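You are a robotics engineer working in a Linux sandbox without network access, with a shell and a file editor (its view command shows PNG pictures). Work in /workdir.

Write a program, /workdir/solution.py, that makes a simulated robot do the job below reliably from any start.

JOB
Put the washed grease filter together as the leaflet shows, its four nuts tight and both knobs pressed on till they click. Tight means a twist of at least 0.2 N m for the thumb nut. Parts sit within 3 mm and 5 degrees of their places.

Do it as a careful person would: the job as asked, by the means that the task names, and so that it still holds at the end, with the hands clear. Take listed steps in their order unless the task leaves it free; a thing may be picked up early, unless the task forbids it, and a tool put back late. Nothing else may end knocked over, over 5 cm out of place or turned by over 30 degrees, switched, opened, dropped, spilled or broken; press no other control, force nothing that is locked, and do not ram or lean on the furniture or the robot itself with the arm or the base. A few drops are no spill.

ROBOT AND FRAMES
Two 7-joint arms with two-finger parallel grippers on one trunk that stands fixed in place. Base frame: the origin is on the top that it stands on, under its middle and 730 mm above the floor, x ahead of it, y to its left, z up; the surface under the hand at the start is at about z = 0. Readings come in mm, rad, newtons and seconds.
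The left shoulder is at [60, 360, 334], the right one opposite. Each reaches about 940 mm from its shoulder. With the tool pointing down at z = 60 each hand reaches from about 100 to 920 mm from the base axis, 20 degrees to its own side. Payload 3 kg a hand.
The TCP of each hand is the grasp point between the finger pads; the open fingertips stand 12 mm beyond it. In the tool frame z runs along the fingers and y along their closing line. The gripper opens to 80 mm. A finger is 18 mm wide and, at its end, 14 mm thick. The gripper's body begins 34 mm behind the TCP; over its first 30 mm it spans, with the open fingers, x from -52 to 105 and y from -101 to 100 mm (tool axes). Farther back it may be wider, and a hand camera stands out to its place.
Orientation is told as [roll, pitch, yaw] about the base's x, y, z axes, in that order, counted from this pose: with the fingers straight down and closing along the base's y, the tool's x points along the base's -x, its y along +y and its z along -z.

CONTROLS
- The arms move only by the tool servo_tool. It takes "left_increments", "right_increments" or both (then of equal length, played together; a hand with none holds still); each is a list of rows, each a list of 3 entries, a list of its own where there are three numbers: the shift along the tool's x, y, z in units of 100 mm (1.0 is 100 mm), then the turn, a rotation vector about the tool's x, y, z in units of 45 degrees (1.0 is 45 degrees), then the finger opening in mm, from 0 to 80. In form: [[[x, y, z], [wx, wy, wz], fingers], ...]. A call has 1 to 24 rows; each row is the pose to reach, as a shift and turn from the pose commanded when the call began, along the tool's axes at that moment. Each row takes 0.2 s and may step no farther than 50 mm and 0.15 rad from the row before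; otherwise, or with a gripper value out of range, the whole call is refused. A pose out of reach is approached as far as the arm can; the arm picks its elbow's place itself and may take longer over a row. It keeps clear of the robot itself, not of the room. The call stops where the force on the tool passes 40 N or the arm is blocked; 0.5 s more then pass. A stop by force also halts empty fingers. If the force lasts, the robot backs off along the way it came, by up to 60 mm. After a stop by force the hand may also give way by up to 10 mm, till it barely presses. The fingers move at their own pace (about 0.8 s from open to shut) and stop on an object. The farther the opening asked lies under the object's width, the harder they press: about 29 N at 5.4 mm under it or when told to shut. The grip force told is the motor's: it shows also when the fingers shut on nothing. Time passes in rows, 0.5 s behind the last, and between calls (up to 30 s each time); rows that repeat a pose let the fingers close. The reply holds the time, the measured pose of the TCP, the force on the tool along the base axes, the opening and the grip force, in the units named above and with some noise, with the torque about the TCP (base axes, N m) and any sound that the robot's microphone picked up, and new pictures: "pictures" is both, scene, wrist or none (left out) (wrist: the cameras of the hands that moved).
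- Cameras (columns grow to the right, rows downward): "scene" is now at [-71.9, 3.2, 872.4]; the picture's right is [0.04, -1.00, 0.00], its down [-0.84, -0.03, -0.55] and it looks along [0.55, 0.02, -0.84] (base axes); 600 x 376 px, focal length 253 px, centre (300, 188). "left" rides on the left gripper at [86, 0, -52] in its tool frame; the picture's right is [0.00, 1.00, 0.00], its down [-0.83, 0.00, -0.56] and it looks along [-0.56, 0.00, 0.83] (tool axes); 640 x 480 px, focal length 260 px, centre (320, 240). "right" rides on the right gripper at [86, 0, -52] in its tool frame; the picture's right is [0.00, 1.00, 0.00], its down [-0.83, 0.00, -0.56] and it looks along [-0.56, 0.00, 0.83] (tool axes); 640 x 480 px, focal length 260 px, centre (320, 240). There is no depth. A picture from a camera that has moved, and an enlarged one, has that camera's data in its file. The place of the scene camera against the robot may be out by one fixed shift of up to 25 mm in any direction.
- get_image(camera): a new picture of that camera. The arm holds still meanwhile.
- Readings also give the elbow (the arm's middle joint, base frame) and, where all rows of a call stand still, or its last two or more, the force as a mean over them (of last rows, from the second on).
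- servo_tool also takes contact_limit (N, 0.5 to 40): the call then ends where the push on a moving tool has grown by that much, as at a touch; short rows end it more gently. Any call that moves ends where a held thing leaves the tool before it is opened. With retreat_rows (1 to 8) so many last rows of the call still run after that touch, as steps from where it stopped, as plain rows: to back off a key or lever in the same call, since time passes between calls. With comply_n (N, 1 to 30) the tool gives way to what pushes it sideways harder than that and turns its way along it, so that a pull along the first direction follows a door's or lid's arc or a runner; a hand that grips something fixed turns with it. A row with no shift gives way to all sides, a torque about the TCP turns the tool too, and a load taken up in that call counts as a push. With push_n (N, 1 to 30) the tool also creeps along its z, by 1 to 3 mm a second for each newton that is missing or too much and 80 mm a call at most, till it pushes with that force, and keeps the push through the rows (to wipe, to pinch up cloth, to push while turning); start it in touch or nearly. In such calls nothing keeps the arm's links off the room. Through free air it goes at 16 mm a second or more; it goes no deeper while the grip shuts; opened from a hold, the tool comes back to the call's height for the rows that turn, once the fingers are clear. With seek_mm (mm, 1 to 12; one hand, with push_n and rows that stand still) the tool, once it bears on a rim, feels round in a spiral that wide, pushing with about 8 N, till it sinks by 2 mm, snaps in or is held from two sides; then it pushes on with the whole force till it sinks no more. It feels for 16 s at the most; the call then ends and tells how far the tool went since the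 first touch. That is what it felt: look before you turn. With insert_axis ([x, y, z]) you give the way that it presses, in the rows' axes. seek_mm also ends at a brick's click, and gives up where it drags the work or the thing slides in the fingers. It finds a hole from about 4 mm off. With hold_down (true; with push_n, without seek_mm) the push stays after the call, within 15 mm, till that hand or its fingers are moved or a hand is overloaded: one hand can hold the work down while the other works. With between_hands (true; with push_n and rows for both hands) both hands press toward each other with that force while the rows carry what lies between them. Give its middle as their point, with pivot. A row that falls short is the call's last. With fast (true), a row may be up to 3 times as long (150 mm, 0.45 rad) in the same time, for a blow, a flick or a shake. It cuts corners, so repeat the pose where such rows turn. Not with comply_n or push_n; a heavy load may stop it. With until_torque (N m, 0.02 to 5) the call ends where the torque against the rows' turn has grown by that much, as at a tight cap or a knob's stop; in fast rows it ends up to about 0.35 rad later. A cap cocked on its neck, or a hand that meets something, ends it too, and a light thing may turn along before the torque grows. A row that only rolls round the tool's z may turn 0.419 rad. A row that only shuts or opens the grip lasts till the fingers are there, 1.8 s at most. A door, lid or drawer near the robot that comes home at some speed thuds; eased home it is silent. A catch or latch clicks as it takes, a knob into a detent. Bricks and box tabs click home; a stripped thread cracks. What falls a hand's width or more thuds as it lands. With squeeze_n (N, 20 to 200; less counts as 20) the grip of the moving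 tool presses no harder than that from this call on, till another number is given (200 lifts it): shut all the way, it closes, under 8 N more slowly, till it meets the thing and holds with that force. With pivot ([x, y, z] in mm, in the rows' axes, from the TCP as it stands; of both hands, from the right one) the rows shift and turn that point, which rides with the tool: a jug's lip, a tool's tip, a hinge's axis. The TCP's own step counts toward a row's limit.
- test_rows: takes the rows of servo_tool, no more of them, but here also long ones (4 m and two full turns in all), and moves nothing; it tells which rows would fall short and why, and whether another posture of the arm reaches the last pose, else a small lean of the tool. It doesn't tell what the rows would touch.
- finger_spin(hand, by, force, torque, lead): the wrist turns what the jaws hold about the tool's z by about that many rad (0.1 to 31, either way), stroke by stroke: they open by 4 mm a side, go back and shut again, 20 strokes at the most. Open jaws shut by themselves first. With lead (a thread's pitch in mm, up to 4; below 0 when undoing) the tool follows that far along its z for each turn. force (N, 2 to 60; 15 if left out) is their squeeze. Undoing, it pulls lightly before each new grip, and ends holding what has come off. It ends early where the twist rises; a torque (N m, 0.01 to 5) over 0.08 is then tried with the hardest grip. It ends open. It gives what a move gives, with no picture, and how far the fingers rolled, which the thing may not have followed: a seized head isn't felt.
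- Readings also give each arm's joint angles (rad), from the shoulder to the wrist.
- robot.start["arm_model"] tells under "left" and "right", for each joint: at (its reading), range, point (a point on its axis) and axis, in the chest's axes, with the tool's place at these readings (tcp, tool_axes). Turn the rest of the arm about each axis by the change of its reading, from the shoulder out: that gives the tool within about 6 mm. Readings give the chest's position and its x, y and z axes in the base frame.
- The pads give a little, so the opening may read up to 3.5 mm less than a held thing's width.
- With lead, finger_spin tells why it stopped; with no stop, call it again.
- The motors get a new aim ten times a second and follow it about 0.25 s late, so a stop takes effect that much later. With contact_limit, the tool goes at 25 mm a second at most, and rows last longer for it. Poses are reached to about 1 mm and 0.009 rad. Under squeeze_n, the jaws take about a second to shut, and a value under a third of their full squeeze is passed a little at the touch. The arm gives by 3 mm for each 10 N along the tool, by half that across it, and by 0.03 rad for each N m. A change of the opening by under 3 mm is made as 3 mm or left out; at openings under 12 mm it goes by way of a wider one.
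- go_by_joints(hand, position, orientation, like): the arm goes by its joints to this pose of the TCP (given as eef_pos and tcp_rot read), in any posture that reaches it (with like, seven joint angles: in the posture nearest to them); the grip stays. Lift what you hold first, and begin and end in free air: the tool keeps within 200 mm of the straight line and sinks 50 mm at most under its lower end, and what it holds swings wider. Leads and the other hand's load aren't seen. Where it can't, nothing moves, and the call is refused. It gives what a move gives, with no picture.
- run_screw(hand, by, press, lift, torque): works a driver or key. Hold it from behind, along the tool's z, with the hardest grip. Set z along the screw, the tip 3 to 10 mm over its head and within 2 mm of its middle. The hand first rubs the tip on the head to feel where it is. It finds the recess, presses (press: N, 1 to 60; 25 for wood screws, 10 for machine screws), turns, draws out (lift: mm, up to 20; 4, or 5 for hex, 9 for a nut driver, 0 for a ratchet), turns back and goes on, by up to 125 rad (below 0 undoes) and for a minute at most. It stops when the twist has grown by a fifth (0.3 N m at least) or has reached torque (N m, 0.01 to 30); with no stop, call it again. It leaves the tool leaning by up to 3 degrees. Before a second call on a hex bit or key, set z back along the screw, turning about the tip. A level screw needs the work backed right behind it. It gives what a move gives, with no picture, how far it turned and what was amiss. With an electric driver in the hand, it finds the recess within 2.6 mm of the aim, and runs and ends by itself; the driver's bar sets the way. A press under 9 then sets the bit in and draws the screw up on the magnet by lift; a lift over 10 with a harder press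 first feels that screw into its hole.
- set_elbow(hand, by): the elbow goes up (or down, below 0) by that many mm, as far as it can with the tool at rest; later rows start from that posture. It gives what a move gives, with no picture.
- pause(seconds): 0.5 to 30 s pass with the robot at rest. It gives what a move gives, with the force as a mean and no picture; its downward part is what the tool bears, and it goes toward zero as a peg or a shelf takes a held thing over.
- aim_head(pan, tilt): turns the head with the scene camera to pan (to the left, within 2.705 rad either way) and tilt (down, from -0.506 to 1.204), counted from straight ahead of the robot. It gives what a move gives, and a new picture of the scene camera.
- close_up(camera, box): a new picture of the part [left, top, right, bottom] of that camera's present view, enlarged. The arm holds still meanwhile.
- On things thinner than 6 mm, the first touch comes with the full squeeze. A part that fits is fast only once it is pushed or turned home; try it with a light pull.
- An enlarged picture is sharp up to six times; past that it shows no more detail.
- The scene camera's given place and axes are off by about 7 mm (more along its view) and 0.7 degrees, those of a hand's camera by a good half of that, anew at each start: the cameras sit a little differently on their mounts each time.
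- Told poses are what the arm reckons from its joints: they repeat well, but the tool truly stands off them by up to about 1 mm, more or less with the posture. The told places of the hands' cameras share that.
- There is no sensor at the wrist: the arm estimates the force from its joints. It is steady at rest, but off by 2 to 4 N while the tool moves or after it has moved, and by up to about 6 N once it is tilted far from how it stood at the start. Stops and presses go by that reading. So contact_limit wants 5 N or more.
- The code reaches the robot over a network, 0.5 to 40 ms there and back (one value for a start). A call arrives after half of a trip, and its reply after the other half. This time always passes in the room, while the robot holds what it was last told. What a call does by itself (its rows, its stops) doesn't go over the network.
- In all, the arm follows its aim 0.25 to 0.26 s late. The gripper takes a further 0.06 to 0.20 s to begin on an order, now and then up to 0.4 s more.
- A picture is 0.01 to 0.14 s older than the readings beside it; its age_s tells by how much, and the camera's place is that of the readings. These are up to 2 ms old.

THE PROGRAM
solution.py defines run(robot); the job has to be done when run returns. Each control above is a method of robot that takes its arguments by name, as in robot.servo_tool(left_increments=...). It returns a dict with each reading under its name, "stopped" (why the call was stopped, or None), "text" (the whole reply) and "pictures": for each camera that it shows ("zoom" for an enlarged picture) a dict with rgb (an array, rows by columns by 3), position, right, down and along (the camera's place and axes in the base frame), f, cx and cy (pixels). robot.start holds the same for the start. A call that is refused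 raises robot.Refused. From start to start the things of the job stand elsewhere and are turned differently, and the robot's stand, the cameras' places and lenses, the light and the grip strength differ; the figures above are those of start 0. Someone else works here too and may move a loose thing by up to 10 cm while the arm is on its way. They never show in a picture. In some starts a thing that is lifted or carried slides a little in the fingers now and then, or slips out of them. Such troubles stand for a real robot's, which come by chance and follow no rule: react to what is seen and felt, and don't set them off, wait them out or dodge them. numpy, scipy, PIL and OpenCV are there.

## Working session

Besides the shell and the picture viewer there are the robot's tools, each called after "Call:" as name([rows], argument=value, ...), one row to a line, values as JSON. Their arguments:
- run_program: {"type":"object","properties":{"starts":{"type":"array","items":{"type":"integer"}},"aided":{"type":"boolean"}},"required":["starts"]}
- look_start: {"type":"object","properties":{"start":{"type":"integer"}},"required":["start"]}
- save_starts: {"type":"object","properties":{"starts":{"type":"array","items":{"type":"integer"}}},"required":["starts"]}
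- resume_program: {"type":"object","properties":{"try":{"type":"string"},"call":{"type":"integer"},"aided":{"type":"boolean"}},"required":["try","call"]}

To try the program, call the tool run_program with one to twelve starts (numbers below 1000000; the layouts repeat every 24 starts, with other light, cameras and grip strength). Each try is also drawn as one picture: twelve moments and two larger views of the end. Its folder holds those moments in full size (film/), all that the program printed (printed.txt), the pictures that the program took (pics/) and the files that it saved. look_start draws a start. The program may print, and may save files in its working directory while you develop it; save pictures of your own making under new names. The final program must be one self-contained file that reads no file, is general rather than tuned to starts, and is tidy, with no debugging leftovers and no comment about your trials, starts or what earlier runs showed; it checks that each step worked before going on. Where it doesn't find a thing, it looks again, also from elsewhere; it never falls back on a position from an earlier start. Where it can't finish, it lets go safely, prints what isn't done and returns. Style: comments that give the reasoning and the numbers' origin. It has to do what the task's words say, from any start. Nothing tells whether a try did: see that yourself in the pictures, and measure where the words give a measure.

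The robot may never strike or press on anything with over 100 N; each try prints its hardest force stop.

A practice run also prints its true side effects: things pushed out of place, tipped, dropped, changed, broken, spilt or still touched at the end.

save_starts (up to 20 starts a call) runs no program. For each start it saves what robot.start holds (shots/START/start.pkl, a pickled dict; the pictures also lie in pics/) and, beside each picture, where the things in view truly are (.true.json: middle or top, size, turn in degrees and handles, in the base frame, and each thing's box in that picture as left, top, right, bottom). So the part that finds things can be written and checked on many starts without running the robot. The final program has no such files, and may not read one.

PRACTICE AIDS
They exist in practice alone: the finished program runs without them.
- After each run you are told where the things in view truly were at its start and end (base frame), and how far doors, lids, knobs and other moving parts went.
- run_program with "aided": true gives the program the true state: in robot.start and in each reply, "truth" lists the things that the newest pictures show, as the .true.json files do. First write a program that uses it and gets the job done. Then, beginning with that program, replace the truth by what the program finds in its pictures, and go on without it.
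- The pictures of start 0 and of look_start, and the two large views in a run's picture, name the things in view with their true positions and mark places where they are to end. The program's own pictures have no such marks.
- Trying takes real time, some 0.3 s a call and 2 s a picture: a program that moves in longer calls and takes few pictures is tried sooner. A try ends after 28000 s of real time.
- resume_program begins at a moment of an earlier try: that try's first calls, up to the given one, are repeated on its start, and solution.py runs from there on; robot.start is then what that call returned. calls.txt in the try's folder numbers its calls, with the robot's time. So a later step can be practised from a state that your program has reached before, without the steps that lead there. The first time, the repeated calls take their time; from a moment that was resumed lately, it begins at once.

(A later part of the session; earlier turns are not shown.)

Call:
run_program(starts=[48,49,50,51,52,53,54,55,56,57,58,59])

```text
start 48: the program ran to its end; ended at 984 s after 652 calls; force stops 0; side effects: none; picture: runs/039_start48/film.png
truly, at the start (base frame, mm): filter frame middle [452.0, 25.0, 37.0], turned 90.0 degrees; short baffle middle [663.0, -289.0, 16.0], turned -2.0 degrees; short baffle middle [580.0, -232.0, 16.0], turned -180.0 degrees; short baffle middle [514.0, -233.0, 16.0], turned -180.0 degrees; short baffle middle [448.0, -233.0, 16.0], turned -180.0 degrees; short baffle middle [382.0, -233.0, 16.0], turned -180.0 degrees; long baffle middle [601.0, 480.0, 12.0], turned -89.0 degrees; long baffle middle [540.0, 298.0, 16.0], turned -180.0 degrees; long baffle middle [470.0, 297.0, 16.0], turned -180.0 degrees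; long baffle middle [372.0, 302.0, 16.0], turned 161.0 degrees; clamp bar middle [663.0, 113.0, 18.0], turned -88.0 degrees; clamp bar middle [591.0, 26.0, 18.0], turned 90.0 degrees; lifting knob middle [411.0, -345.0, 20.0], turned -18.0 degrees; lifting knob middle [548.0, -355.0, 20.0], turned 1.0 degrees; thumb nut middle [607.0, 375.0, 16.0], turned -173.0 degrees; thumb nut middle [679.0, 347.0, 16.0], turned -130.0 degrees
truly, at the end (base frame, mm): filter frame middle [450.0, 26.0, 37.0], turned 90.0 degrees; short baffle middle [449.0, 27.0, 24.0], turned 90.0 degrees; short baffle middle [450.0, 82.0, 24.0], turned 90.0 degrees; short baffle middle [449.0, 139.0, 24.0], turned 90.0 degrees; short baffle middle [450.0, -86.0, 24.0], turned -90.0 degrees; short baffle middle [450.0, -30.0, 24.0], turned -90.0 degrees; long baffle middle [450.0, 55.0, 32.0], turned -90.0 degrees; long baffle middle [450.0, 110.0, 32.0], turned -90.0 degrees; long baffle middle [450.0, -58.0, 32.0], turned -90.0 degrees; long baffle middle [449.0, -2.0, 32.0], turned -90.0 degrees; clamp bar middle [523.0, 26.0, 49.0], turned -90.0 degrees; clamp bar middle [376.0, 26.0, 49.0], turned 90.0 degrees; lifting knob middle [523.0, 26.0, 61.0], turned 73.0 degrees; lifting knob middle [376.0, 26.0, 61.0], turned 92.0 degrees; thumb nut middle [376.0, -115.0, 57.0], turned 21.0 degrees; thumb nut middle [524.0, 167.0, 57.0], turned 86.0 degrees
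Trying again: a long baffle doesn't lie as it was thought to.
The filter is together.

start 49: the program ran to its end; ended at 1009 s after 682 calls; force stops 0; side effects: none; picture: runs/039_start49/film.png
truly, at the start (base frame, mm): filter frame middle [437.0, 18.0, 37.0], turned 90.0 degrees; short baffle middle [622.0, -429.0, 16.0], turned 3.0 degrees; short baffle middle [590.0, -212.0, 16.0], turned 135.0 degrees; short baffle middle [498.0, -240.0, 16.0], turned -180.0 degrees; short baffle middle [432.0, -240.0, 16.0], turned -180.0 degrees; short baffle middle [351.0, -277.0, 16.0], turned 174.0 degrees; long baffle middle [595.0, 290.0, 16.0], turned -180.0 degrees; long baffle middle [525.0, 290.0, 16.0], turned -180.0 degrees; long baffle middle [455.0, 290.0, 16.0], turned -180.0 degrees; long baffle middle [385.0, 289.0, 16.0], turned -180.0 degrees; clamp bar middle [632.0, 19.0, 18.0], turned 90.0 degrees; clamp bar middle [576.0, 18.0, 18.0], turned 90.0 degrees; lifting knob middle [461.0, -349.0, 20.0], turned -44.0 degrees; lifting knob middle [427.0, -419.0, 20.0], turned -34.0 degrees; thumb nut middle [395.0, 466.0, 16.0], turned 117.0 degrees; thumb nut middle [659.0, 286.0, 16.0], turned -155.0 degrees
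truly, at the end (base frame, mm): filter frame middle [436.0, 18.0, 37.0], turned 90.0 degrees; short baffle middle [437.0, 18.0, 24.0], turned 90.0 degrees; short baffle middle [435.0, 130.0, 24.0], turned 91.0 degrees; short baffle middle [436.0, -38.0, 24.0], turned -90.0 degrees; short baffle middle [437.0, -94.0, 24.0], turned -90.0 degrees; short baffle middle [435.0, 74.0, 24.0], turned 90.0 degrees; long baffle middle [436.0, 45.0, 32.0], turned -90.0 degrees; long baffle middle [437.0, -10.0, 32.0], turned 90.0 degrees; long baffle middle [437.0, -66.0, 32.0], turned -90.0 degrees; long baffle middle [436.0, 102.0, 32.0], turned -89.0 degrees; clamp bar middle [509.0, 19.0, 49.0], turned 90.0 degrees; clamp bar middle [362.0, 16.0, 49.0], turned 90.0 degrees; lifting knob middle [362.0, 16.0, 61.0], turned 47.0 degrees; lifting knob middle [509.0, 19.0, 61.0], turned 57.0 degrees; thumb nut middle [361.0, 158.0, 57.0], turned -56.0 degrees; thumb nut middle [509.0, 159.0, 57.0], turned -120.0 degrees
The filter is together.

start 50: the program ran to its end; ended at 1162 s after 769 calls; force stops 0; side effects: none; picture: runs/039_start50/film.png
truly, at the start (base frame, mm): filter frame middle [440.0, 10.0, 37.0], turned 90.0 degrees; short baffle middle [632.0, -248.0, 16.0], turned 180.0 degrees; short baffle middle [580.0, -407.0, 16.0], turned -120.0 degrees; short baffle middle [500.0, -248.0, 16.0], turned -180.0 degrees; short baffle middle [434.0, -248.0, 16.0], turned 180.0 degrees; short baffle middle [368.0, -248.0, 16.0], turned 180.0 degrees; long baffle middle [600.0, 282.0, 16.0], turned 180.0 degrees; long baffle middle [530.0, 282.0, 16.0], turned 180.0 degrees; long baffle middle [460.0, 282.0, 16.0], turned 180.0 degrees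; long baffle middle [349.0, 373.0, 16.0], turned 139.0 degrees; clamp bar middle [635.0, 10.0, 18.0], turned 90.0 degrees; clamp bar middle [579.0, 10.0, 18.0], turned 90.0 degrees; lifting knob middle [350.0, -354.0, 20.0], turned -174.0 degrees; lifting knob middle [413.0, -348.0, 20.0], turned -152.0 degrees; thumb nut middle [579.0, 402.0, 16.0], turned 144.0 degrees; thumb nut middle [458.0, 459.0, 16.0], turned 101.0 degrees
truly, at the end (base frame, mm): filter frame middle [439.0, 11.0, 37.0], turned 90.0 degrees; short baffle middle [439.0, 67.0, 24.0], turned 90.0 degrees; short baffle middle [439.0, 11.0, 24.0], turned 90.0 degrees; short baffle middle [438.0, 123.0, 24.0], turned 90.0 degrees; short baffle middle [439.0, -101.0, 24.0], turned -90.0 degrees; short baffle middle [439.0, -45.0, 24.0], turned -90.0 degrees; long baffle middle [439.0, -18.0, 32.0], turned 90.0 degrees; long baffle middle [440.0, 95.0, 32.0], turned -90.0 degrees; long baffle middle [439.0, -73.0, 32.0], turned -90.0 degrees; long baffle middle [438.0, 38.0, 32.0], turned -90.0 degrees; clamp bar middle [512.0, 10.0, 49.0], turned 90.0 degrees; clamp bar middle [365.0, 11.0, 49.0], turned 90.0 degrees; lifting knob middle [365.0, 11.0, 61.0], turned -54.0 degrees; lifting knob middle [512.0, 10.0, 61.0], turned -62.0 degrees; thumb nut middle [365.0, -130.0, 57.0], turned -36.0 degrees; thumb nut middle [513.0, 152.0, 57.0], turned -106.0 degrees
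Trying again: the long baffle doesn't go in.
Trying again: a thumb nut doesn't lie as it was thought to.
The filter is together.

start 51: the program ran to its end; ended at 1009 s after 699 calls; force stops 0; side effects: none; picture: runs/039_start51/film.png
truly, at the start (base frame, mm): filter frame middle [499.0, -154.0, 37.0], turned 90.0 degrees; short baffle middle [693.0, -411.0, 16.0], turned -180.0 degrees; short baffle middle [627.0, -411.0, 16.0], turned -180.0 degrees; short baffle middle [534.0, -573.0, 16.0], turned 1.0 degrees; short baffle middle [495.0, -412.0, 16.0], turned -180.0 degrees; short baffle middle [429.0, -413.0, 16.0], turned -180.0 degrees; long baffle middle [657.0, 119.0, 16.0], turned -180.0 degrees; long baffle middle [587.0, 119.0, 16.0], turned -180.0 degrees; long baffle middle [517.0, 118.0, 16.0], turned -180.0 degrees; long baffle middle [412.0, 127.0, 16.0], turned 173.0 degrees; clamp bar middle [694.0, -153.0, 18.0], turned 90.0 degrees; clamp bar middle [638.0, -153.0, 18.0], turned 90.0 degrees; lifting knob middle [670.0, -532.0, 20.0], turned 63.0 degrees; lifting knob middle [435.0, -575.0, 20.0], turned -126.0 degrees; thumb nut middle [707.0, 266.0, 16.0], turned -163.0 degrees; thumb nut middle [367.0, 280.0, 13.0], turned 4.0 degrees
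truly, at the end (base frame, mm): filter frame middle [497.0, -153.0, 37.0], turned 91.0 degrees; short baffle middle [496.0, -97.0, 24.0], turned -89.0 degrees; short baffle middle [498.0, -209.0, 24.0], turned -89.0 degrees; short baffle middle [497.0, -153.0, 24.0], turned 91.0 degrees; short baffle middle [499.0, -264.0, 24.0], turned -89.0 degrees; short baffle middle [495.0, -41.0, 24.0], turned 90.0 degrees; long baffle middle [496.0, -126.0, 32.0], turned -89.0 degrees; long baffle middle [497.0, -69.0, 32.0], turned -89.0 degrees; long baffle middle [499.0, -237.0, 32.0], turned -89.0 degrees; long baffle middle [497.0, -181.0, 32.0], turned -89.0 degrees; clamp bar middle [570.0, -153.0, 49.0], turned 91.0 degrees; clamp bar middle [423.0, -154.0, 49.0], turned 91.0 degrees; lifting knob middle [570.0, -153.0, 61.0], turned 153.0 degrees; lifting knob middle [423.0, -154.0, 61.0], turned 54.0 degrees; thumb nut middle [570.0, -11.0, 57.0], turned 45.0 degrees; thumb nut middle [572.0, -293.0, 57.0], turned -76.0 degrees
The filter is together.

start 52: the program ran to its end; ended at 1368 s after 1004 calls; force stops 0; side effects: none; picture: runs/039_start52/film.png
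truly, at the start (base frame, mm): filter frame middle [490.0, -140.0, 37.0], turned 90.0 degrees; short baffle middle [692.0, -538.0, 16.0], turned 176.0 degrees; short baffle middle [616.0, -398.0, 16.0], turned 180.0 degrees; short baffle middle [550.0, -398.0, 16.0], turned 180.0 degrees; short baffle middle [484.0, -398.0, 16.0], turned 180.0 degrees; short baffle middle [391.0, -504.0, 16.0], turned 42.0 degrees; long baffle middle [650.0, 132.0, 16.0], turned 180.0 degrees; long baffle middle [580.0, 195.0, 16.0], turned 12.0 degrees; long baffle middle [510.0, 132.0, 16.0], turned 180.0 degrees; long baffle middle [440.0, 132.0, 16.0], turned 180.0 degrees; clamp bar middle [685.0, -140.0, 18.0], turned 90.0 degrees; clamp bar middle [629.0, -140.0, 18.0], turned 90.0 degrees; lifting knob middle [518.0, -549.0, 20.0], turned 155.0 degrees; lifting knob middle [709.0, -396.0, 20.0], turned 57.0 degrees; thumb nut middle [654.0, 253.0, 16.0], turned 178.0 degrees; thumb nut middle [709.0, 146.0, 16.0], turned -118.0 degrees
truly, at the end (base frame, mm): filter frame middle [489.0, -139.0, 37.0], turned 90.0 degrees; short baffle middle [488.0, -139.0, 24.0], turned 90.0 degrees; short baffle middle [488.0, -194.0, 24.0], turned -90.0 degrees; short baffle middle [489.0, -27.0, 24.0], turned 90.0 degrees; short baffle middle [489.0, -250.0, 24.0], turned -90.0 degrees; short baffle middle [488.0, -82.0, 24.0], turned -90.0 degrees; long baffle middle [489.0, -167.0, 32.0], turned -90.0 degrees; long baffle middle [489.0, -111.0, 32.0], turned 90.0 degrees; long baffle middle [489.0, -223.0, 32.0], turned -90.0 degrees; long baffle middle [488.0, -55.0, 32.0], turned -90.0 degrees; clamp bar middle [562.0, -138.0, 49.0], turned 90.0 degrees; clamp bar middle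 [415.0, -138.0, 49.0], turned 89.0 degrees; lifting knob middle [562.0, -138.0, 61.0], turned -116.0 degrees; lifting knob middle [415.0, -138.0, 61.0], turned -153.0 degrees; thumb nut middle [414.0, -280.0, 57.0], turned 57.0 degrees; thumb nut middle [415.0, 2.0, 57.0], turned 123.0 degrees
Trying again: the long baffle doesn't go in.
Trying again: the long baffle doesn't go in.
Trying again: the long baffle doesn't go in.
Trying again: a thumb nut doesn't lie as it was thought to.
The filter is together.

start 53: the program ran to its end; ended at 1285 s after 823 calls; force stops 0; side effects: none; picture: runs/039_start53/film.png
truly, at the start (base frame, mm): filter frame middle [445.0, 30.0, 37.0], turned 90.0 degrees; short baffle middle [637.0, -229.0, 16.0], turned 180.0 degrees; short baffle middle [571.0, -229.0, 16.0], turned 180.0 degrees; short baffle middle [505.0, -229.0, 16.0], turned 180.0 degrees; short baffle middle [439.0, -228.0, 16.0], turned 180.0 degrees; short baffle middle [358.0, -382.0, 16.0], turned -45.0 degrees; long baffle middle [606.0, 301.0, 16.0], turned 180.0 degrees; long baffle middle [536.0, 301.0, 16.0], turned 180.0 degrees; long baffle middle [466.0, 301.0, 16.0], turned 180.0 degrees; long baffle middle [396.0, 302.0, 16.0], turned 180.0 degrees; clamp bar middle [640.0, 29.0, 18.0], turned 90.0 degrees; clamp bar middle [584.0, 29.0, 18.0], turned 90.0 degrees; lifting knob middle [486.0, -399.0, 20.0], turned -170.0 degrees; lifting knob middle [648.0, -373.0, 20.0], turned -100.0 degrees; thumb nut middle [495.0, 434.0, 16.0], turned -177.0 degrees; thumb nut middle [666.0, 380.0, 16.0], turned 15.0 degrees
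truly, at the end (base frame, mm): filter frame middle [445.0, 30.0, 37.0], turned 90.0 degrees; short baffle middle [445.0, 86.0, 24.0], turned 90.0 degrees; short baffle middle [445.0, -25.0, 24.0], turned -90.0 degrees; short baffle middle [444.0, 143.0, 24.0], turned 90.0 degrees; short baffle middle [444.0, -81.0, 24.0], turned 90.0 degrees; short baffle middle [445.0, 31.0, 24.0], turned 90.0 degrees; long baffle middle [445.0, 58.0, 32.0], turned -90.0 degrees; long baffle middle [444.0, 2.0, 32.0], turned -90.0 degrees; long baffle middle [445.0, -54.0, 32.0], turned -90.0 degrees; long baffle middle [444.0, 114.0, 32.0], turned -90.0 degrees; clamp bar middle [518.0, 30.0, 50.0], turned 90.0 degrees; clamp bar middle [371.0, 31.0, 49.0], turned 90.0 degrees; lifting knob middle [486.0, -399.0, 20.0], turned -170.0 degrees; lifting knob middle [648.0, -373.0, 20.0], turned -100.0 degrees; thumb nut middle [370.0, -111.0, 57.0], turned 131.0 degrees; thumb nut middle [519.0, 171.0, 57.0], turned -149.0 degrees
Trying again: stopped in row 8 (left hand): the held thing left the tool; the commanded pose is now the measured one.
Trying again: a thumb nut doesn't lie as it was thought to.
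Trying again: no room to lay a thumb nut down.
While starting over: no room to lay a thumb nut down.
Trying again: no room to lay a thumb nut down.
While starting over: no room to lay a thumb nut down.
Trying again: no room to lay a thumb nut down.
While starting over: no room to lay a thumb nut down.
Trying again: no room to lay a thumb nut down.
While starting over: no room to lay a thumb nut down.
Trying again: no room to lay a thumb nut down.
While starting over: no room to lay a thumb nut down.
Trying again: no room to lay a thumb nut down.
While starting over: no room to lay a thumb nut down.
Trying again: no room to lay a thumb nut down.
While starting over: no room to lay a thumb nut down.
Trying again: no room to lay a thumb nut down.
While starting over: no room to lay a thumb nut down.
Trying again: no room to lay a thumb nut down.
While starting over: no room to lay a thumb nut down.
Trying again: no room to lay a thumb nut down.
While starting over: no room to lay a thumb nut down.
Trying again: no room to lay a thumb nut down.
While starting over: no room to lay a thumb nut down.
Trying again: no room to lay a thumb nut down.
While starting over: no room to lay a thumb nut down.
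Giving up: a thumb nut doesn't get to its place.
Not done: thumb nut, knob, knob.

start 54: the program ran to its end; ended at 1328 s after 798 calls; force stops 0; side effects: none; picture: runs/039_start54/film.png
truly, at the start (base frame, mm): filter frame middle [449.0, 3.0, 37.0], turned 90.0 degrees; short baffle middle [642.0, -254.0, 16.0], turned -180.0 degrees; short baffle middle [576.0, -255.0, 16.0], turned -180.0 degrees; short baffle middle [510.0, -255.0, 16.0], turned -180.0 degrees; short baffle middle [604.0, -436.0, 16.0], turned -123.0 degrees; short baffle middle [343.0, -347.0, 16.0], turned -133.0 degrees; long baffle middle [609.0, 275.0, 16.0], turned -180.0 degrees; long baffle middle [539.0, 275.0, 16.0], turned -180.0 degrees; long baffle middle [370.0, 470.0, 15.0], turned 74.0 degrees; long baffle middle [399.0, 275.0, 16.0], turned -180.0 degrees; clamp bar middle [644.0, 4.0, 18.0], turned 90.0 degrees; clamp bar middle [588.0, 3.0, 18.0], turned 90.0 degrees; lifting knob middle [490.0, -439.0, 20.0], turned -84.0 degrees; lifting knob middle [374.0, -223.0, 20.0], turned -84.0 degrees; thumb nut middle [350.0, 377.0, 16.0], turned 5.0 degrees; thumb nut middle [483.0, 222.0, 16.0], turned 86.0 degrees
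truly, at the end (base frame, mm): filter frame middle [448.0, 4.0, 37.0], turned 90.0 degrees; short baffle middle [448.0, -52.0, 24.0], turned -90.0 degrees; short baffle middle [447.0, 115.0, 24.0], turned 90.0 degrees; short baffle middle [449.0, -108.0, 24.0], turned -89.0 degrees; short baffle middle [448.0, 4.0, 24.0], turned -90.0 degrees; short baffle middle [447.0, 60.0, 24.0], turned 90.0 degrees; long baffle middle [448.0, -24.0, 32.0], turned -90.0 degrees; long baffle middle [448.0, 87.0, 32.0], turned -90.0 degrees; long baffle middle [448.0, 31.0, 32.0], turned 90.0 degrees; long baffle middle [449.0, -80.0, 32.0], turned -90.0 degrees; clamp bar middle [521.0, 4.0, 49.0], turned 90.0 degrees; clamp bar middle [374.0, 4.0, 49.0], turned 90.0 degrees; lifting knob middle [521.0, 4.0, 61.0], turned 9.0 degrees; lifting knob middle [374.0, 4.0, 61.0], turned 125.0 degrees; thumb nut middle [521.0, 145.0, 57.0], turned 98.0 degrees; thumb nut middle [373.0, 144.0, 57.0], turned 79.0 degrees
Trying again: no way to take a long baffle.
Trying again: a thumb nut doesn't lie as it was thought to.
Trying again: a thumb nut doesn't lie as it was thought to.
While starting over: a pose was out of reach.
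While starting over: a pose was out of reach.
Trying again: a thumb nut doesn't lie as it was thought to.
The filter is together.

start 55: the program ran to its end; ended at 1266 s after 811 calls; force stops 0; side effects: none; picture: runs/039_start55/film.png
truly, at the start (base frame, mm): filter frame middle [445.0, 22.0, 37.0], turned 90.0 degrees; short baffle middle [637.0, -235.0, 16.0], turned -180.0 degrees; short baffle middle [571.0, -235.0, 16.0], turned -180.0 degrees; short baffle middle [505.0, -236.0, 16.0], turned -180.0 degrees; short baffle middle [595.0, -441.0, 15.0], turned 105.0 degrees; short baffle middle [364.0, -272.0, 16.0], turned -178.0 degrees; long baffle middle [605.0, 295.0, 16.0], turned -180.0 degrees; long baffle middle [535.0, 295.0, 16.0], turned -180.0 degrees; long baffle middle [656.0, 477.0, 16.0], turned -175.0 degrees; long baffle middle [339.0, 478.0, 16.0], turned -133.0 degrees; clamp bar middle [640.0, 23.0, 18.0], turned 90.0 degrees; clamp bar middle [584.0, 23.0, 18.0], turned 90.0 degrees; lifting knob middle [636.0, -341.0, 20.0], turned -107.0 degrees; lifting knob middle [415.0, -381.0, 20.0], turned -150.0 degrees; thumb nut middle [663.0, 311.0, 16.0], turned 47.0 degrees; thumb nut middle [487.0, 349.0, 16.0], turned 24.0 degrees
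truly, at the end (base frame, mm): filter frame middle [440.0, 25.0, 37.0], turned 89.0 degrees; short baffle middle [440.0, 81.0, 24.0], turned 89.0 degrees; short baffle middle [441.0, 138.0, 24.0], turned 89.0 degrees; short baffle middle [438.0, -86.0, 24.0], turned -91.0 degrees; short baffle middle [440.0, 25.0, 24.0], turned -91.0 degrees; short baffle middle [439.0, -30.0, 24.0], turned -91.0 degrees; long baffle middle [442.0, 109.0, 32.0], turned -91.0 degrees; long baffle middle [438.0, -58.0, 32.0], turned -91.0 degrees; long baffle middle [441.0, -3.0, 32.0], turned -91.0 degrees; long baffle middle [440.0, 53.0, 32.0], turned -91.0 degrees; clamp bar middle [514.0, 25.0, 49.0], turned 89.0 degrees; clamp bar middle [365.0, 26.0, 49.0], turned 89.0 degrees; lifting knob middle [514.0, 25.0, 61.0], turned -17.0 degrees; lifting knob middle [365.0, 26.0, 61.0], turned -61.0 degrees; thumb nut middle [517.0, 165.0, 57.0], turned -104.0 degrees; thumb nut middle [369.0, 168.0, 57.0], turned -96.0 degrees
Trying again: a short baffle doesn't lie as it was thought to.
Trying again: the thumb nut isn't between the fingers.
Trying again: a thumb nut doesn't lie as it was thought to.
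The filter is together.

start 56: the program ran to its end; ended at 1245 s after 853 calls; force stops 0; side effects: none; picture: runs/039_start56/film.png
truly, at the start (base frame, mm): filter frame middle [435.0, -87.0, 37.0], turned 90.0 degrees; short baffle middle [628.0, -344.0, 16.0], turned -180.0 degrees; short baffle middle [577.0, -516.0, 16.0], turned -171.0 degrees; short baffle middle [531.0, -359.0, 16.0], turned -177.0 degrees; short baffle middle [430.0, -345.0, 16.0], turned -180.0 degrees; short baffle middle [364.0, -346.0, 16.0], turned -180.0 degrees; long baffle middle [594.0, 185.0, 16.0], turned -180.0 degrees; long baffle middle [524.0, 185.0, 16.0], turned -180.0 degrees; long baffle middle [454.0, 185.0, 16.0], turned -180.0 degrees; long baffle middle [384.0, 185.0, 16.0], turned -180.0 degrees; clamp bar middle [630.0, -86.0, 18.0], turned 90.0 degrees; clamp bar middle [574.0, -87.0, 18.0], turned 90.0 degrees; lifting knob middle [388.0, -488.0, 20.0], turned -37.0 degrees; lifting knob middle [267.0, -386.0, 12.0], turned 167.0 degrees; thumb nut middle [677.0, 199.0, 12.0], turned -5.0 degrees; thumb nut middle [514.0, 388.0, 13.0], turned -175.0 degrees
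truly, at the end (base frame, mm): filter frame middle [435.0, -87.0, 37.0], turned 90.0 degrees; short baffle middle [434.0, -30.0, 24.0], turned 90.0 degrees; short baffle middle [435.0, -86.0, 24.0], turned -90.0 degrees; short baffle middle [435.0, -142.0, 24.0], turned -90.0 degrees; short baffle middle [435.0, -198.0, 24.0], turned -90.0 degrees; short baffle middle [434.0, 25.0, 24.0], turned 90.0 degrees; long baffle middle [435.0, -59.0, 32.0], turned -90.0 degrees; long baffle middle [434.0, -115.0, 32.0], turned -90.0 degrees; long baffle middle [435.0, -170.0, 32.0], turned -90.0 degrees; long baffle middle [435.0, -3.0, 32.0], turned -90.0 degrees; clamp bar middle [508.0, -87.0, 49.0], turned 90.0 degrees; clamp bar middle [361.0, -86.0, 50.0], turned 90.0 degrees; lifting knob middle [508.0, -87.0, 61.0], turned 78.0 degrees; lifting knob middle [361.0, -86.0, 61.0], turned -145.0 degrees; thumb nut middle [509.0, -228.0, 57.0], turned -58.0 degrees; thumb nut middle [508.0, 54.0, 57.0], turned 178.0 degrees
Trying again: stopped in row 2 (right hand): the held thing left the tool; the commanded pose is now the measured one.
Trying again: stopped in row 2 (right hand): the held thing left the tool; the commanded pose is now the measured one.
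Trying again: stopped in row 2 (right hand): the held thing left the tool; the commanded pose is now the measured one.
Trying again: stopped in row 6 (right hand): the held thing left the tool; the commanded pose is now the measured one.
The filter is together.

start 57: the program ran to its end; ended at 1107 s after 717 calls; force stops 1, the hardest at 40 N; side effects: none; picture: runs/039_start57/film.png
truly, at the start (base frame, mm): filter frame middle [449.0, 40.0, 37.0], turned 90.0 degrees; short baffle middle [640.0, -219.0, 16.0], turned 180.0 degrees; short baffle middle [574.0, -219.0, 16.0], turned 180.0 degrees; short baffle middle [508.0, -219.0, 16.0], turned 180.0 degrees; short baffle middle [378.0, -210.0, 16.0], turned 32.0 degrees; short baffle middle [380.0, -365.0, 16.0], turned 169.0 degrees; long baffle middle [610.0, 311.0, 16.0], turned 180.0 degrees; long baffle middle [540.0, 311.0, 16.0], turned 180.0 degrees; long baffle middle [376.0, 348.0, 16.0], turned 100.0 degrees; long baffle middle [344.0, 479.0, 12.0], turned 3.0 degrees; clamp bar middle [644.0, 39.0, 18.0], turned 90.0 degrees; clamp bar middle [589.0, 48.0, 18.0], turned 92.0 degrees; lifting knob middle [625.0, -359.0, 20.0], turned 101.0 degrees; lifting knob middle [495.0, -408.0, 20.0], turned 5.0 degrees; thumb nut middle [669.0, 230.0, 16.0], turned -27.0 degrees; thumb nut middle [428.0, 437.0, 16.0], turned -138.0 degrees
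truly, at the end (base frame, mm): filter frame middle [447.0, 42.0, 37.0], turned 90.0 degrees; short baffle middle [446.0, 98.0, 24.0], turned -90.0 degrees; short baffle middle [446.0, -14.0, 24.0], turned -90.0 degrees; short baffle middle [447.0, 154.0, 24.0], turned 89.0 degrees; short baffle middle [446.0, -70.0, 24.0], turned -90.0 degrees; short baffle middle [447.0, 42.0, 24.0], turned -91.0 degrees; long baffle middle [447.0, 13.0, 32.0], turned -90.0 degrees; long baffle middle [446.0, -42.0, 32.0], turned -90.0 degrees; long baffle middle [447.0, 126.0, 32.0], turned -91.0 degrees; long baffle middle [447.0, 70.0, 32.0], turned 90.0 degrees; clamp bar middle [520.0, 42.0, 49.0], turned 89.0 degrees; clamp bar middle [373.0, 44.0, 49.0], turned 90.0 degrees; lifting knob middle [520.0, 42.0, 61.0], turned -169.0 degrees; lifting knob middle [373.0, 44.0, 61.0], turned 97.0 degrees; thumb nut middle [372.0, -99.0, 57.0], turned -71.0 degrees; thumb nut middle [522.0, 182.0, 57.0], turned 166.0 degrees
Trying again: the fingers didn't close on the thumb nut.
Trying again: stopped in row 4 (left hand): the held thing left the tool; the commanded pose is now the measured one.
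The filter is together.

start 58: the program ran to its end; ended at 1198 s after 808 calls; force stops 0; side effects: none; picture: runs/039_start58/film.png
truly, at the start (base frame, mm): filter frame middle [431.0, 13.0, 37.0], turned 90.0 degrees; short baffle middle [623.0, -245.0, 16.0], turned 180.0 degrees; short baffle middle [557.0, -245.0, 16.0], turned 180.0 degrees; short baffle middle [583.0, -351.0, 16.0], turned -89.0 degrees; short baffle middle [361.0, -358.0, 16.0], turned -88.0 degrees; short baffle middle [386.0, -440.0, 16.0], turned -98.0 degrees; long baffle middle [592.0, 285.0, 16.0], turned 180.0 degrees; long baffle middle [516.0, 327.0, 16.0], turned 176.0 degrees; long baffle middle [452.0, 285.0, 16.0], turned 180.0 degrees; long baffle middle [382.0, 285.0, 16.0], turned 180.0 degrees; clamp bar middle [626.0, 13.0, 18.0], turned 90.0 degrees; clamp bar middle [570.0, 13.0, 18.0], turned 90.0 degrees; lifting knob middle [520.0, -504.0, 12.0], turned -135.0 degrees; lifting knob middle [613.0, -408.0, 20.0], turned -77.0 degrees; thumb nut middle [680.0, 233.0, 13.0], turned 92.0 degrees; thumb nut middle [652.0, 429.0, 16.0], turned -22.0 degrees
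truly, at the end (base frame, mm): filter frame middle [429.0, 14.0, 37.0], turned 90.0 degrees; short baffle middle [429.0, 126.0, 24.0], turned 90.0 degrees; short baffle middle [430.0, -97.0, 24.0], turned -90.0 degrees; short baffle middle [429.0, 70.0, 24.0], turned 90.0 degrees; short baffle middle [429.0, -42.0, 24.0], turned -90.0 degrees; short baffle middle [430.0, 14.0, 24.0], turned -90.0 degrees; long baffle middle [429.0, -14.0, 32.0], turned -90.0 degrees; long baffle middle [430.0, 42.0, 32.0], turned 90.0 degrees; long baffle middle [430.0, -70.0, 32.0], turned -90.0 degrees; long baffle middle [429.0, 98.0, 32.0], turned -90.0 degrees; clamp bar middle [356.0, 14.0, 49.0], turned 90.0 degrees; clamp bar middle [503.0, 15.0, 49.0], turned -90.0 degrees; lifting knob middle [503.0, 15.0, 61.0], turned 118.0 degrees; lifting knob middle [356.0, 14.0, 61.0], turned 12.0 degrees; thumb nut middle [503.0, -127.0, 57.0], turned 94.0 degrees; thumb nut middle [504.0, 155.0, 57.0], turned -115.0 degrees
Trying again: the clamp bar has slid too far in the fingers.
Trying again: a thumb nut doesn't lie as it was thought to.
The filter is together.

start 59: the program ran to its end; ended at 1461 s after 928 calls; force stops 0; side effects: none; picture: runs/039_start59/film.png
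truly, at the start (base frame, mm): filter frame middle [446.0, 13.0, 37.0], turned 91.0 degrees; short baffle middle [649.0, -285.0, 16.0], turned -7.0 degrees; short baffle middle [583.0, -330.0, 16.0], turned 2.0 degrees; short baffle middle [510.0, -244.0, 16.0], turned -179.0 degrees; short baffle middle [444.0, -245.0, 16.0], turned -179.0 degrees; short baffle middle [332.0, -315.0, 16.0], turned -50.0 degrees; long baffle middle [602.0, 288.0, 16.0], turned -179.0 degrees; long baffle middle [333.0, 304.0, 12.0], turned -175.0 degrees; long baffle middle [521.0, 312.0, 16.0], turned 169.0 degrees; long baffle middle [374.0, 476.0, 12.0], turned -88.0 degrees; clamp bar middle [641.0, 16.0, 18.0], turned 91.0 degrees; clamp bar middle [585.0, 15.0, 18.0], turned 91.0 degrees; lifting knob middle [655.0, -392.0, 20.0], turned 64.0 degrees; lifting knob middle [620.0, -442.0, 20.0], turned -24.0 degrees; thumb nut middle [411.0, 384.0, 16.0], turned -22.0 degrees; thumb nut middle [653.0, 316.0, 16.0], turned -77.0 degrees
truly, at the end (base frame, mm): filter frame middle [445.0, 14.0, 37.0], turned 91.0 degrees; short baffle middle [444.0, 69.0, 24.0], turned -89.0 degrees; short baffle middle [444.0, 13.0, 24.0], turned 91.0 degrees; short baffle middle [442.0, 126.0, 24.0], turned 91.0 degrees; short baffle middle [447.0, -98.0, 24.0], turned -89.0 degrees; short baffle middle [446.0, -42.0, 24.0], turned 91.0 degrees; long baffle middle [442.0, 98.0, 32.0], turned -89.0 degrees; long baffle middle [445.0, -15.0, 32.0], turned -89.0 degrees; long baffle middle [447.0, -70.0, 32.0], turned -89.0 degrees; long baffle middle [445.0, 41.0, 32.0], turned 91.0 degrees; clamp bar middle [371.0, 13.0, 49.0], turned 91.0 degrees; clamp bar middle [518.0, 14.0, 49.0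], turned 91.0 degrees; lifting knob middle [371.0, 13.0, 61.0], turned 148.0 degrees; lifting knob middle [518.0, 14.0, 61.0], turned -172.0 degrees; thumb nut middle [373.0, -129.0, 57.0], turned 166.0 degrees; thumb nut middle [516.0, 156.0, 57.0], turned 137.0 degrees
Trying again: stopped in row 2 (right hand): the held thing left the tool; the commanded pose is now the measured one.
Trying again: the clamp bar has slid too far in the fingers.
Trying again: the clamp bar has slid too far in the fingers.
Trying again: the clamp bar has slid too far in the fingers.
Trying again: the clamp bar has slid too far in the fingers.
Trying again: stopped in row 5 (right hand): the held thing left the tool; the commanded pose is now the measured one.
Trying again: stopped in row 2 (left hand): the held thing left the tool; the commanded pose is now the measured one.
The filter is together.
```

```bash
cd /workdir; cat dev/lg.sh; sh dev/lg.sh 039_start53 "held thing left" 8 45 1 200
```

```text
# usage: lg.sh run pattern before after
grep -n -m${5:-1} -B$3 -A$4 -E "$2" /workdir/runs/$1/log.txt | sed 's/stopped in row \([0-9]*\) ([a-z]* hand)/stop\1/; s/; the commanded pose.*//; s/ q3 .*//; s/np.float64//g' | cut -d- -f2- | cut -c1-${6:-190}
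1352 stroke 6.63 True 25.2 [-2.9, 0.5, 1.4] [ 370.5 -111.3   67.4] None
1369 stroke 6.99 True 24.8 [-0.7, 0.8, 0.8] [ 370.3 -110.6   67.6] stop9: the torque grew by the 
1381 stroke 7.1 True 25.2 [-1.0, 1.9, -0.7] [ 370.1 -110.8   67.5] stop4: the torque grew by the 
1389 confirm thumb nut 0.48 (-0.4 0.2 0.4|-0.2 0.8 0.0) frame 0.6
k117 k118 1395 inspect thumb nut 0.62 (665.9 380.1 8.5|0.7 -1.9 0.8) was (665.7 380.6 8.0|-0.2 -0.6 -0.6)
k119 1396 pick left True (0.0 0.0 14.5|0.0 0.0 0.0) 39.0
1398 inspect thumb nut 0.8 (665.7 379.8 9.4|0.4 -3.4 1.8) was (665.5 380.0 8.5|0.0 -0.0 0.8)
k120 1403 shut 25.6 20.8 (-0.5 -0.4 -0.5|0.1 -0.1 -0.0)
178:1408 >> Trying again: stop8: the held thing left the tool
1428 fallen [(0.7, 143, 143, True, '(602 287 19)', 'roll 1'), (0.7, 143, 143, True, '(602 287 19)', 'roll 1'), (0.7, 143, 143, True, '(602 287 19)', 'roll 1'), (0.38, 32, 29, np.False_, '(668 379 46)'
k121 k122 k123 1437 inspect thumb nut 0.67 (602.0 286.4 8.8|1.3 -5.5 4.0) was (603.5 286.9 8.4|1.2 -8.9 -0.0)
k124 1437 pick left True (0.0 0.0 14.5|0.0 0.0 15.0) 39.0
1440 inspect thumb nut 0.09 (601.2 286.1 8.8|0.4 0.1 4.0) was (601.0 286.1 8.8|0.0 -0.0 4.1)
k125 1440 >> Trying again: a thumb nut doesn't lie as it was thought to.
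1456 fallen [(0.63, 121, 121, True, '(551 247 20)', 'roll -2'), (0.62, 119, 119, True, '(551 247 20)', 'roll -5'), (0.61, 118, 118, True, '(551 247 20)', 'roll -6'), (0.28, -10, -10, np.False_, '(686 
k126 k127 k128 1467 inspect thumb nut 0.7 (550.1 245.7 10.1|-1.1 -4.3 3.0) was (551.6 246.6 9.4|-1.9 -4.7 -0.0)
k129 1468 pick left True (0.0 0.0 14.5|0.0 0.0 15.0) 39.0
1470 inspect thumb nut 0.78 (548.8 246.0 10.7|1.6 -2.0 3.6) was (549.3 245.9 10.1|0.0 0.0 3.0)
k130 1479 shut 25.2 20.8 (0.1 0.1 -0.9|-0.1 -0.2 -0.1)
1481 load 0.83 (-0.4 -0.5 1.7|-0.0 0.3 0.0) in hand (-0.3 -0.5 16.2| gap 25.2
k131 1490 load 0.77 (-0.8 -0.0 0.5|-0.1 -1.9 -0.0) in hand (-1.6 -0.5 16.7| gap 25.2
k132 1490 frame 0.65 121 (-0.6 0.1 0.6|-0.0 -0.0 0.2)
k133 1497 load 0.78 (0.2 0.2 -0.2|-0.0 -0.0 -0.0) in hand (-1.4 -0.3 16.5| gap 25.2
k134 1505 lowered [0.5, 0.9, 0.6] (-0.3 -0.1 6.7|-0.2 0.3 0.1)
1505 over True (-0.3 -0.1 6.7|-0.2 0.3 0.1)
1523 stroke 0.83 False 24.8 [-3.9, 2.3, -0.7] [518.9 171.3  71.8] None
1540 stroke 1.66 False 24.8 [-2.2, -2.8, -1.5] [519.3 170.9  71.1] None
1560 stroke 2.49 False 24.8 [-1.6, -2.2, -0.7] [519.3 170.9  70.2] None
1577 stroke 3.31 False 24.8 [-2.8, -2.4, -0.1] [519.1 171.   69.1] None
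1596 stroke 4.14 False 24.8 [-1.8, 1.3, -1.0] [518.5 171.6  68.6] None
1619 stroke 4.97 True 24.8 [-2.4, -0.9, 0.2] [519.1 171.2  68. ] None
1641 stroke 5.8 True 24.8 [-3.5, -1.3, 0.0] [519.3 170.9  67.4] None
1656 stroke 6.11 True 24.8 [-0.6, 0.1, -0.7] [519.9 170.7  67.1] stop7: the torque grew by the 
1668 stroke 6.26 True 24.8 [-0.3, 0.0, -0.2] [519.1 170.9  67.2] stop4: the torque grew by the 
1676 confirm thumb nut 0.55 (1.0 0.3 -0.0|-0.7 0.4 -0.0) frame 0.86
k135 k136 1681 inspect thumb nut 0.68 (324.6 417.3 12.6|3.5 -89.8 3.5) was (323.4 418.5 12.4|4.2 -90.5 4.2)
k137 1682 pick left False (4.1 0.0 9.2|-0.0 114.8 0.0) 39.0
1684 inspect thumb nut 0.77 (324.6 417.1 12.9|3.9 -89.6 3.9) was (324.6 417.3 12.6|3.5 -89.8 3.5)
k138 1689 shut 24.8 20.8 (-0.2 0.1 -0.2|-0.4 -0.1 -0.0)
1693 load 0.78 (1.2 -0.5 -0.6|0.2 1.8 -0.4) in hand (-8.9 -0.4 -0.4| gap 24.8
k139 1696 >> Trying again: no room to lay a thumb nut down.
1702 load 0.78 (-0.2 -0.0 0.2|0.1 0.4 -0.3) in hand (-9.2 -0.4 -0.2| gap 24.8
k140 1728 >> While starting over: no room to lay a thumb nut down.
1744 fallen [(0.59, 145, 145, True, '(313 416 13)', 'roll 159'), (0.59, 144, 144, True, '(313 416 13)', 'roll -179'), (0.59, 144, 144, True, '(313 416 13)', 'roll -179'), (0.59, 144, 144, True, '(313 
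k141 k142 k143 1752 inspect thumb nut 0.67 (323.6 416.2 13.1|3.3 -90.2 2.7) was (323.5 416.6 12.9|4.2 -90.9 3.5)
k144 1752 pick left False (3.7 0.0 9.2|-0.4 115.3 0.2) 39.0
1754 inspect thumb nut 0.74 (323.7 416.3 13.4|3.9 -89.7 3.3) was (323.6 416.2 13.1|3.3 -90.2 2.7)
k145 1760 shut 24.8 20.7 (-0.4 0.1 -0.8|0.1 0.1 0.2)
1764 load 0.78 (1.1 -0.5 0.5|0.2 2.3 -0.5) in hand (-8.8 -0.4 0.3|- gap 24.8
k146 1767 >> Trying again: no room to lay a thumb nut down.
1774 load 0.78 (-0.0 -0.0 -0.2|0.2 0.1 -0.5) in hand (-8.9 -0.4 0.1|- gap 24.8
k147 1801 >> While starting over: no room to lay a thumb nut down.
1817 fallen [(0.56, 132, 132, True, '(313 415 13)', 'roll 179'), (0.56, 132, 132, True, '(313 415 13)', 'roll -180'), (0.56, 132, 132, True, '(313 415 13)', 'roll 167'), (0.56, 131, 131, True, '(313 4
k148 k149 k150 1826 inspect thumb nut 0.68 (323.3 415.4 12.9|3.0 -90.2 2.9) was (323.0 416.2 12.8|3.5 -90.9 3.4)
```

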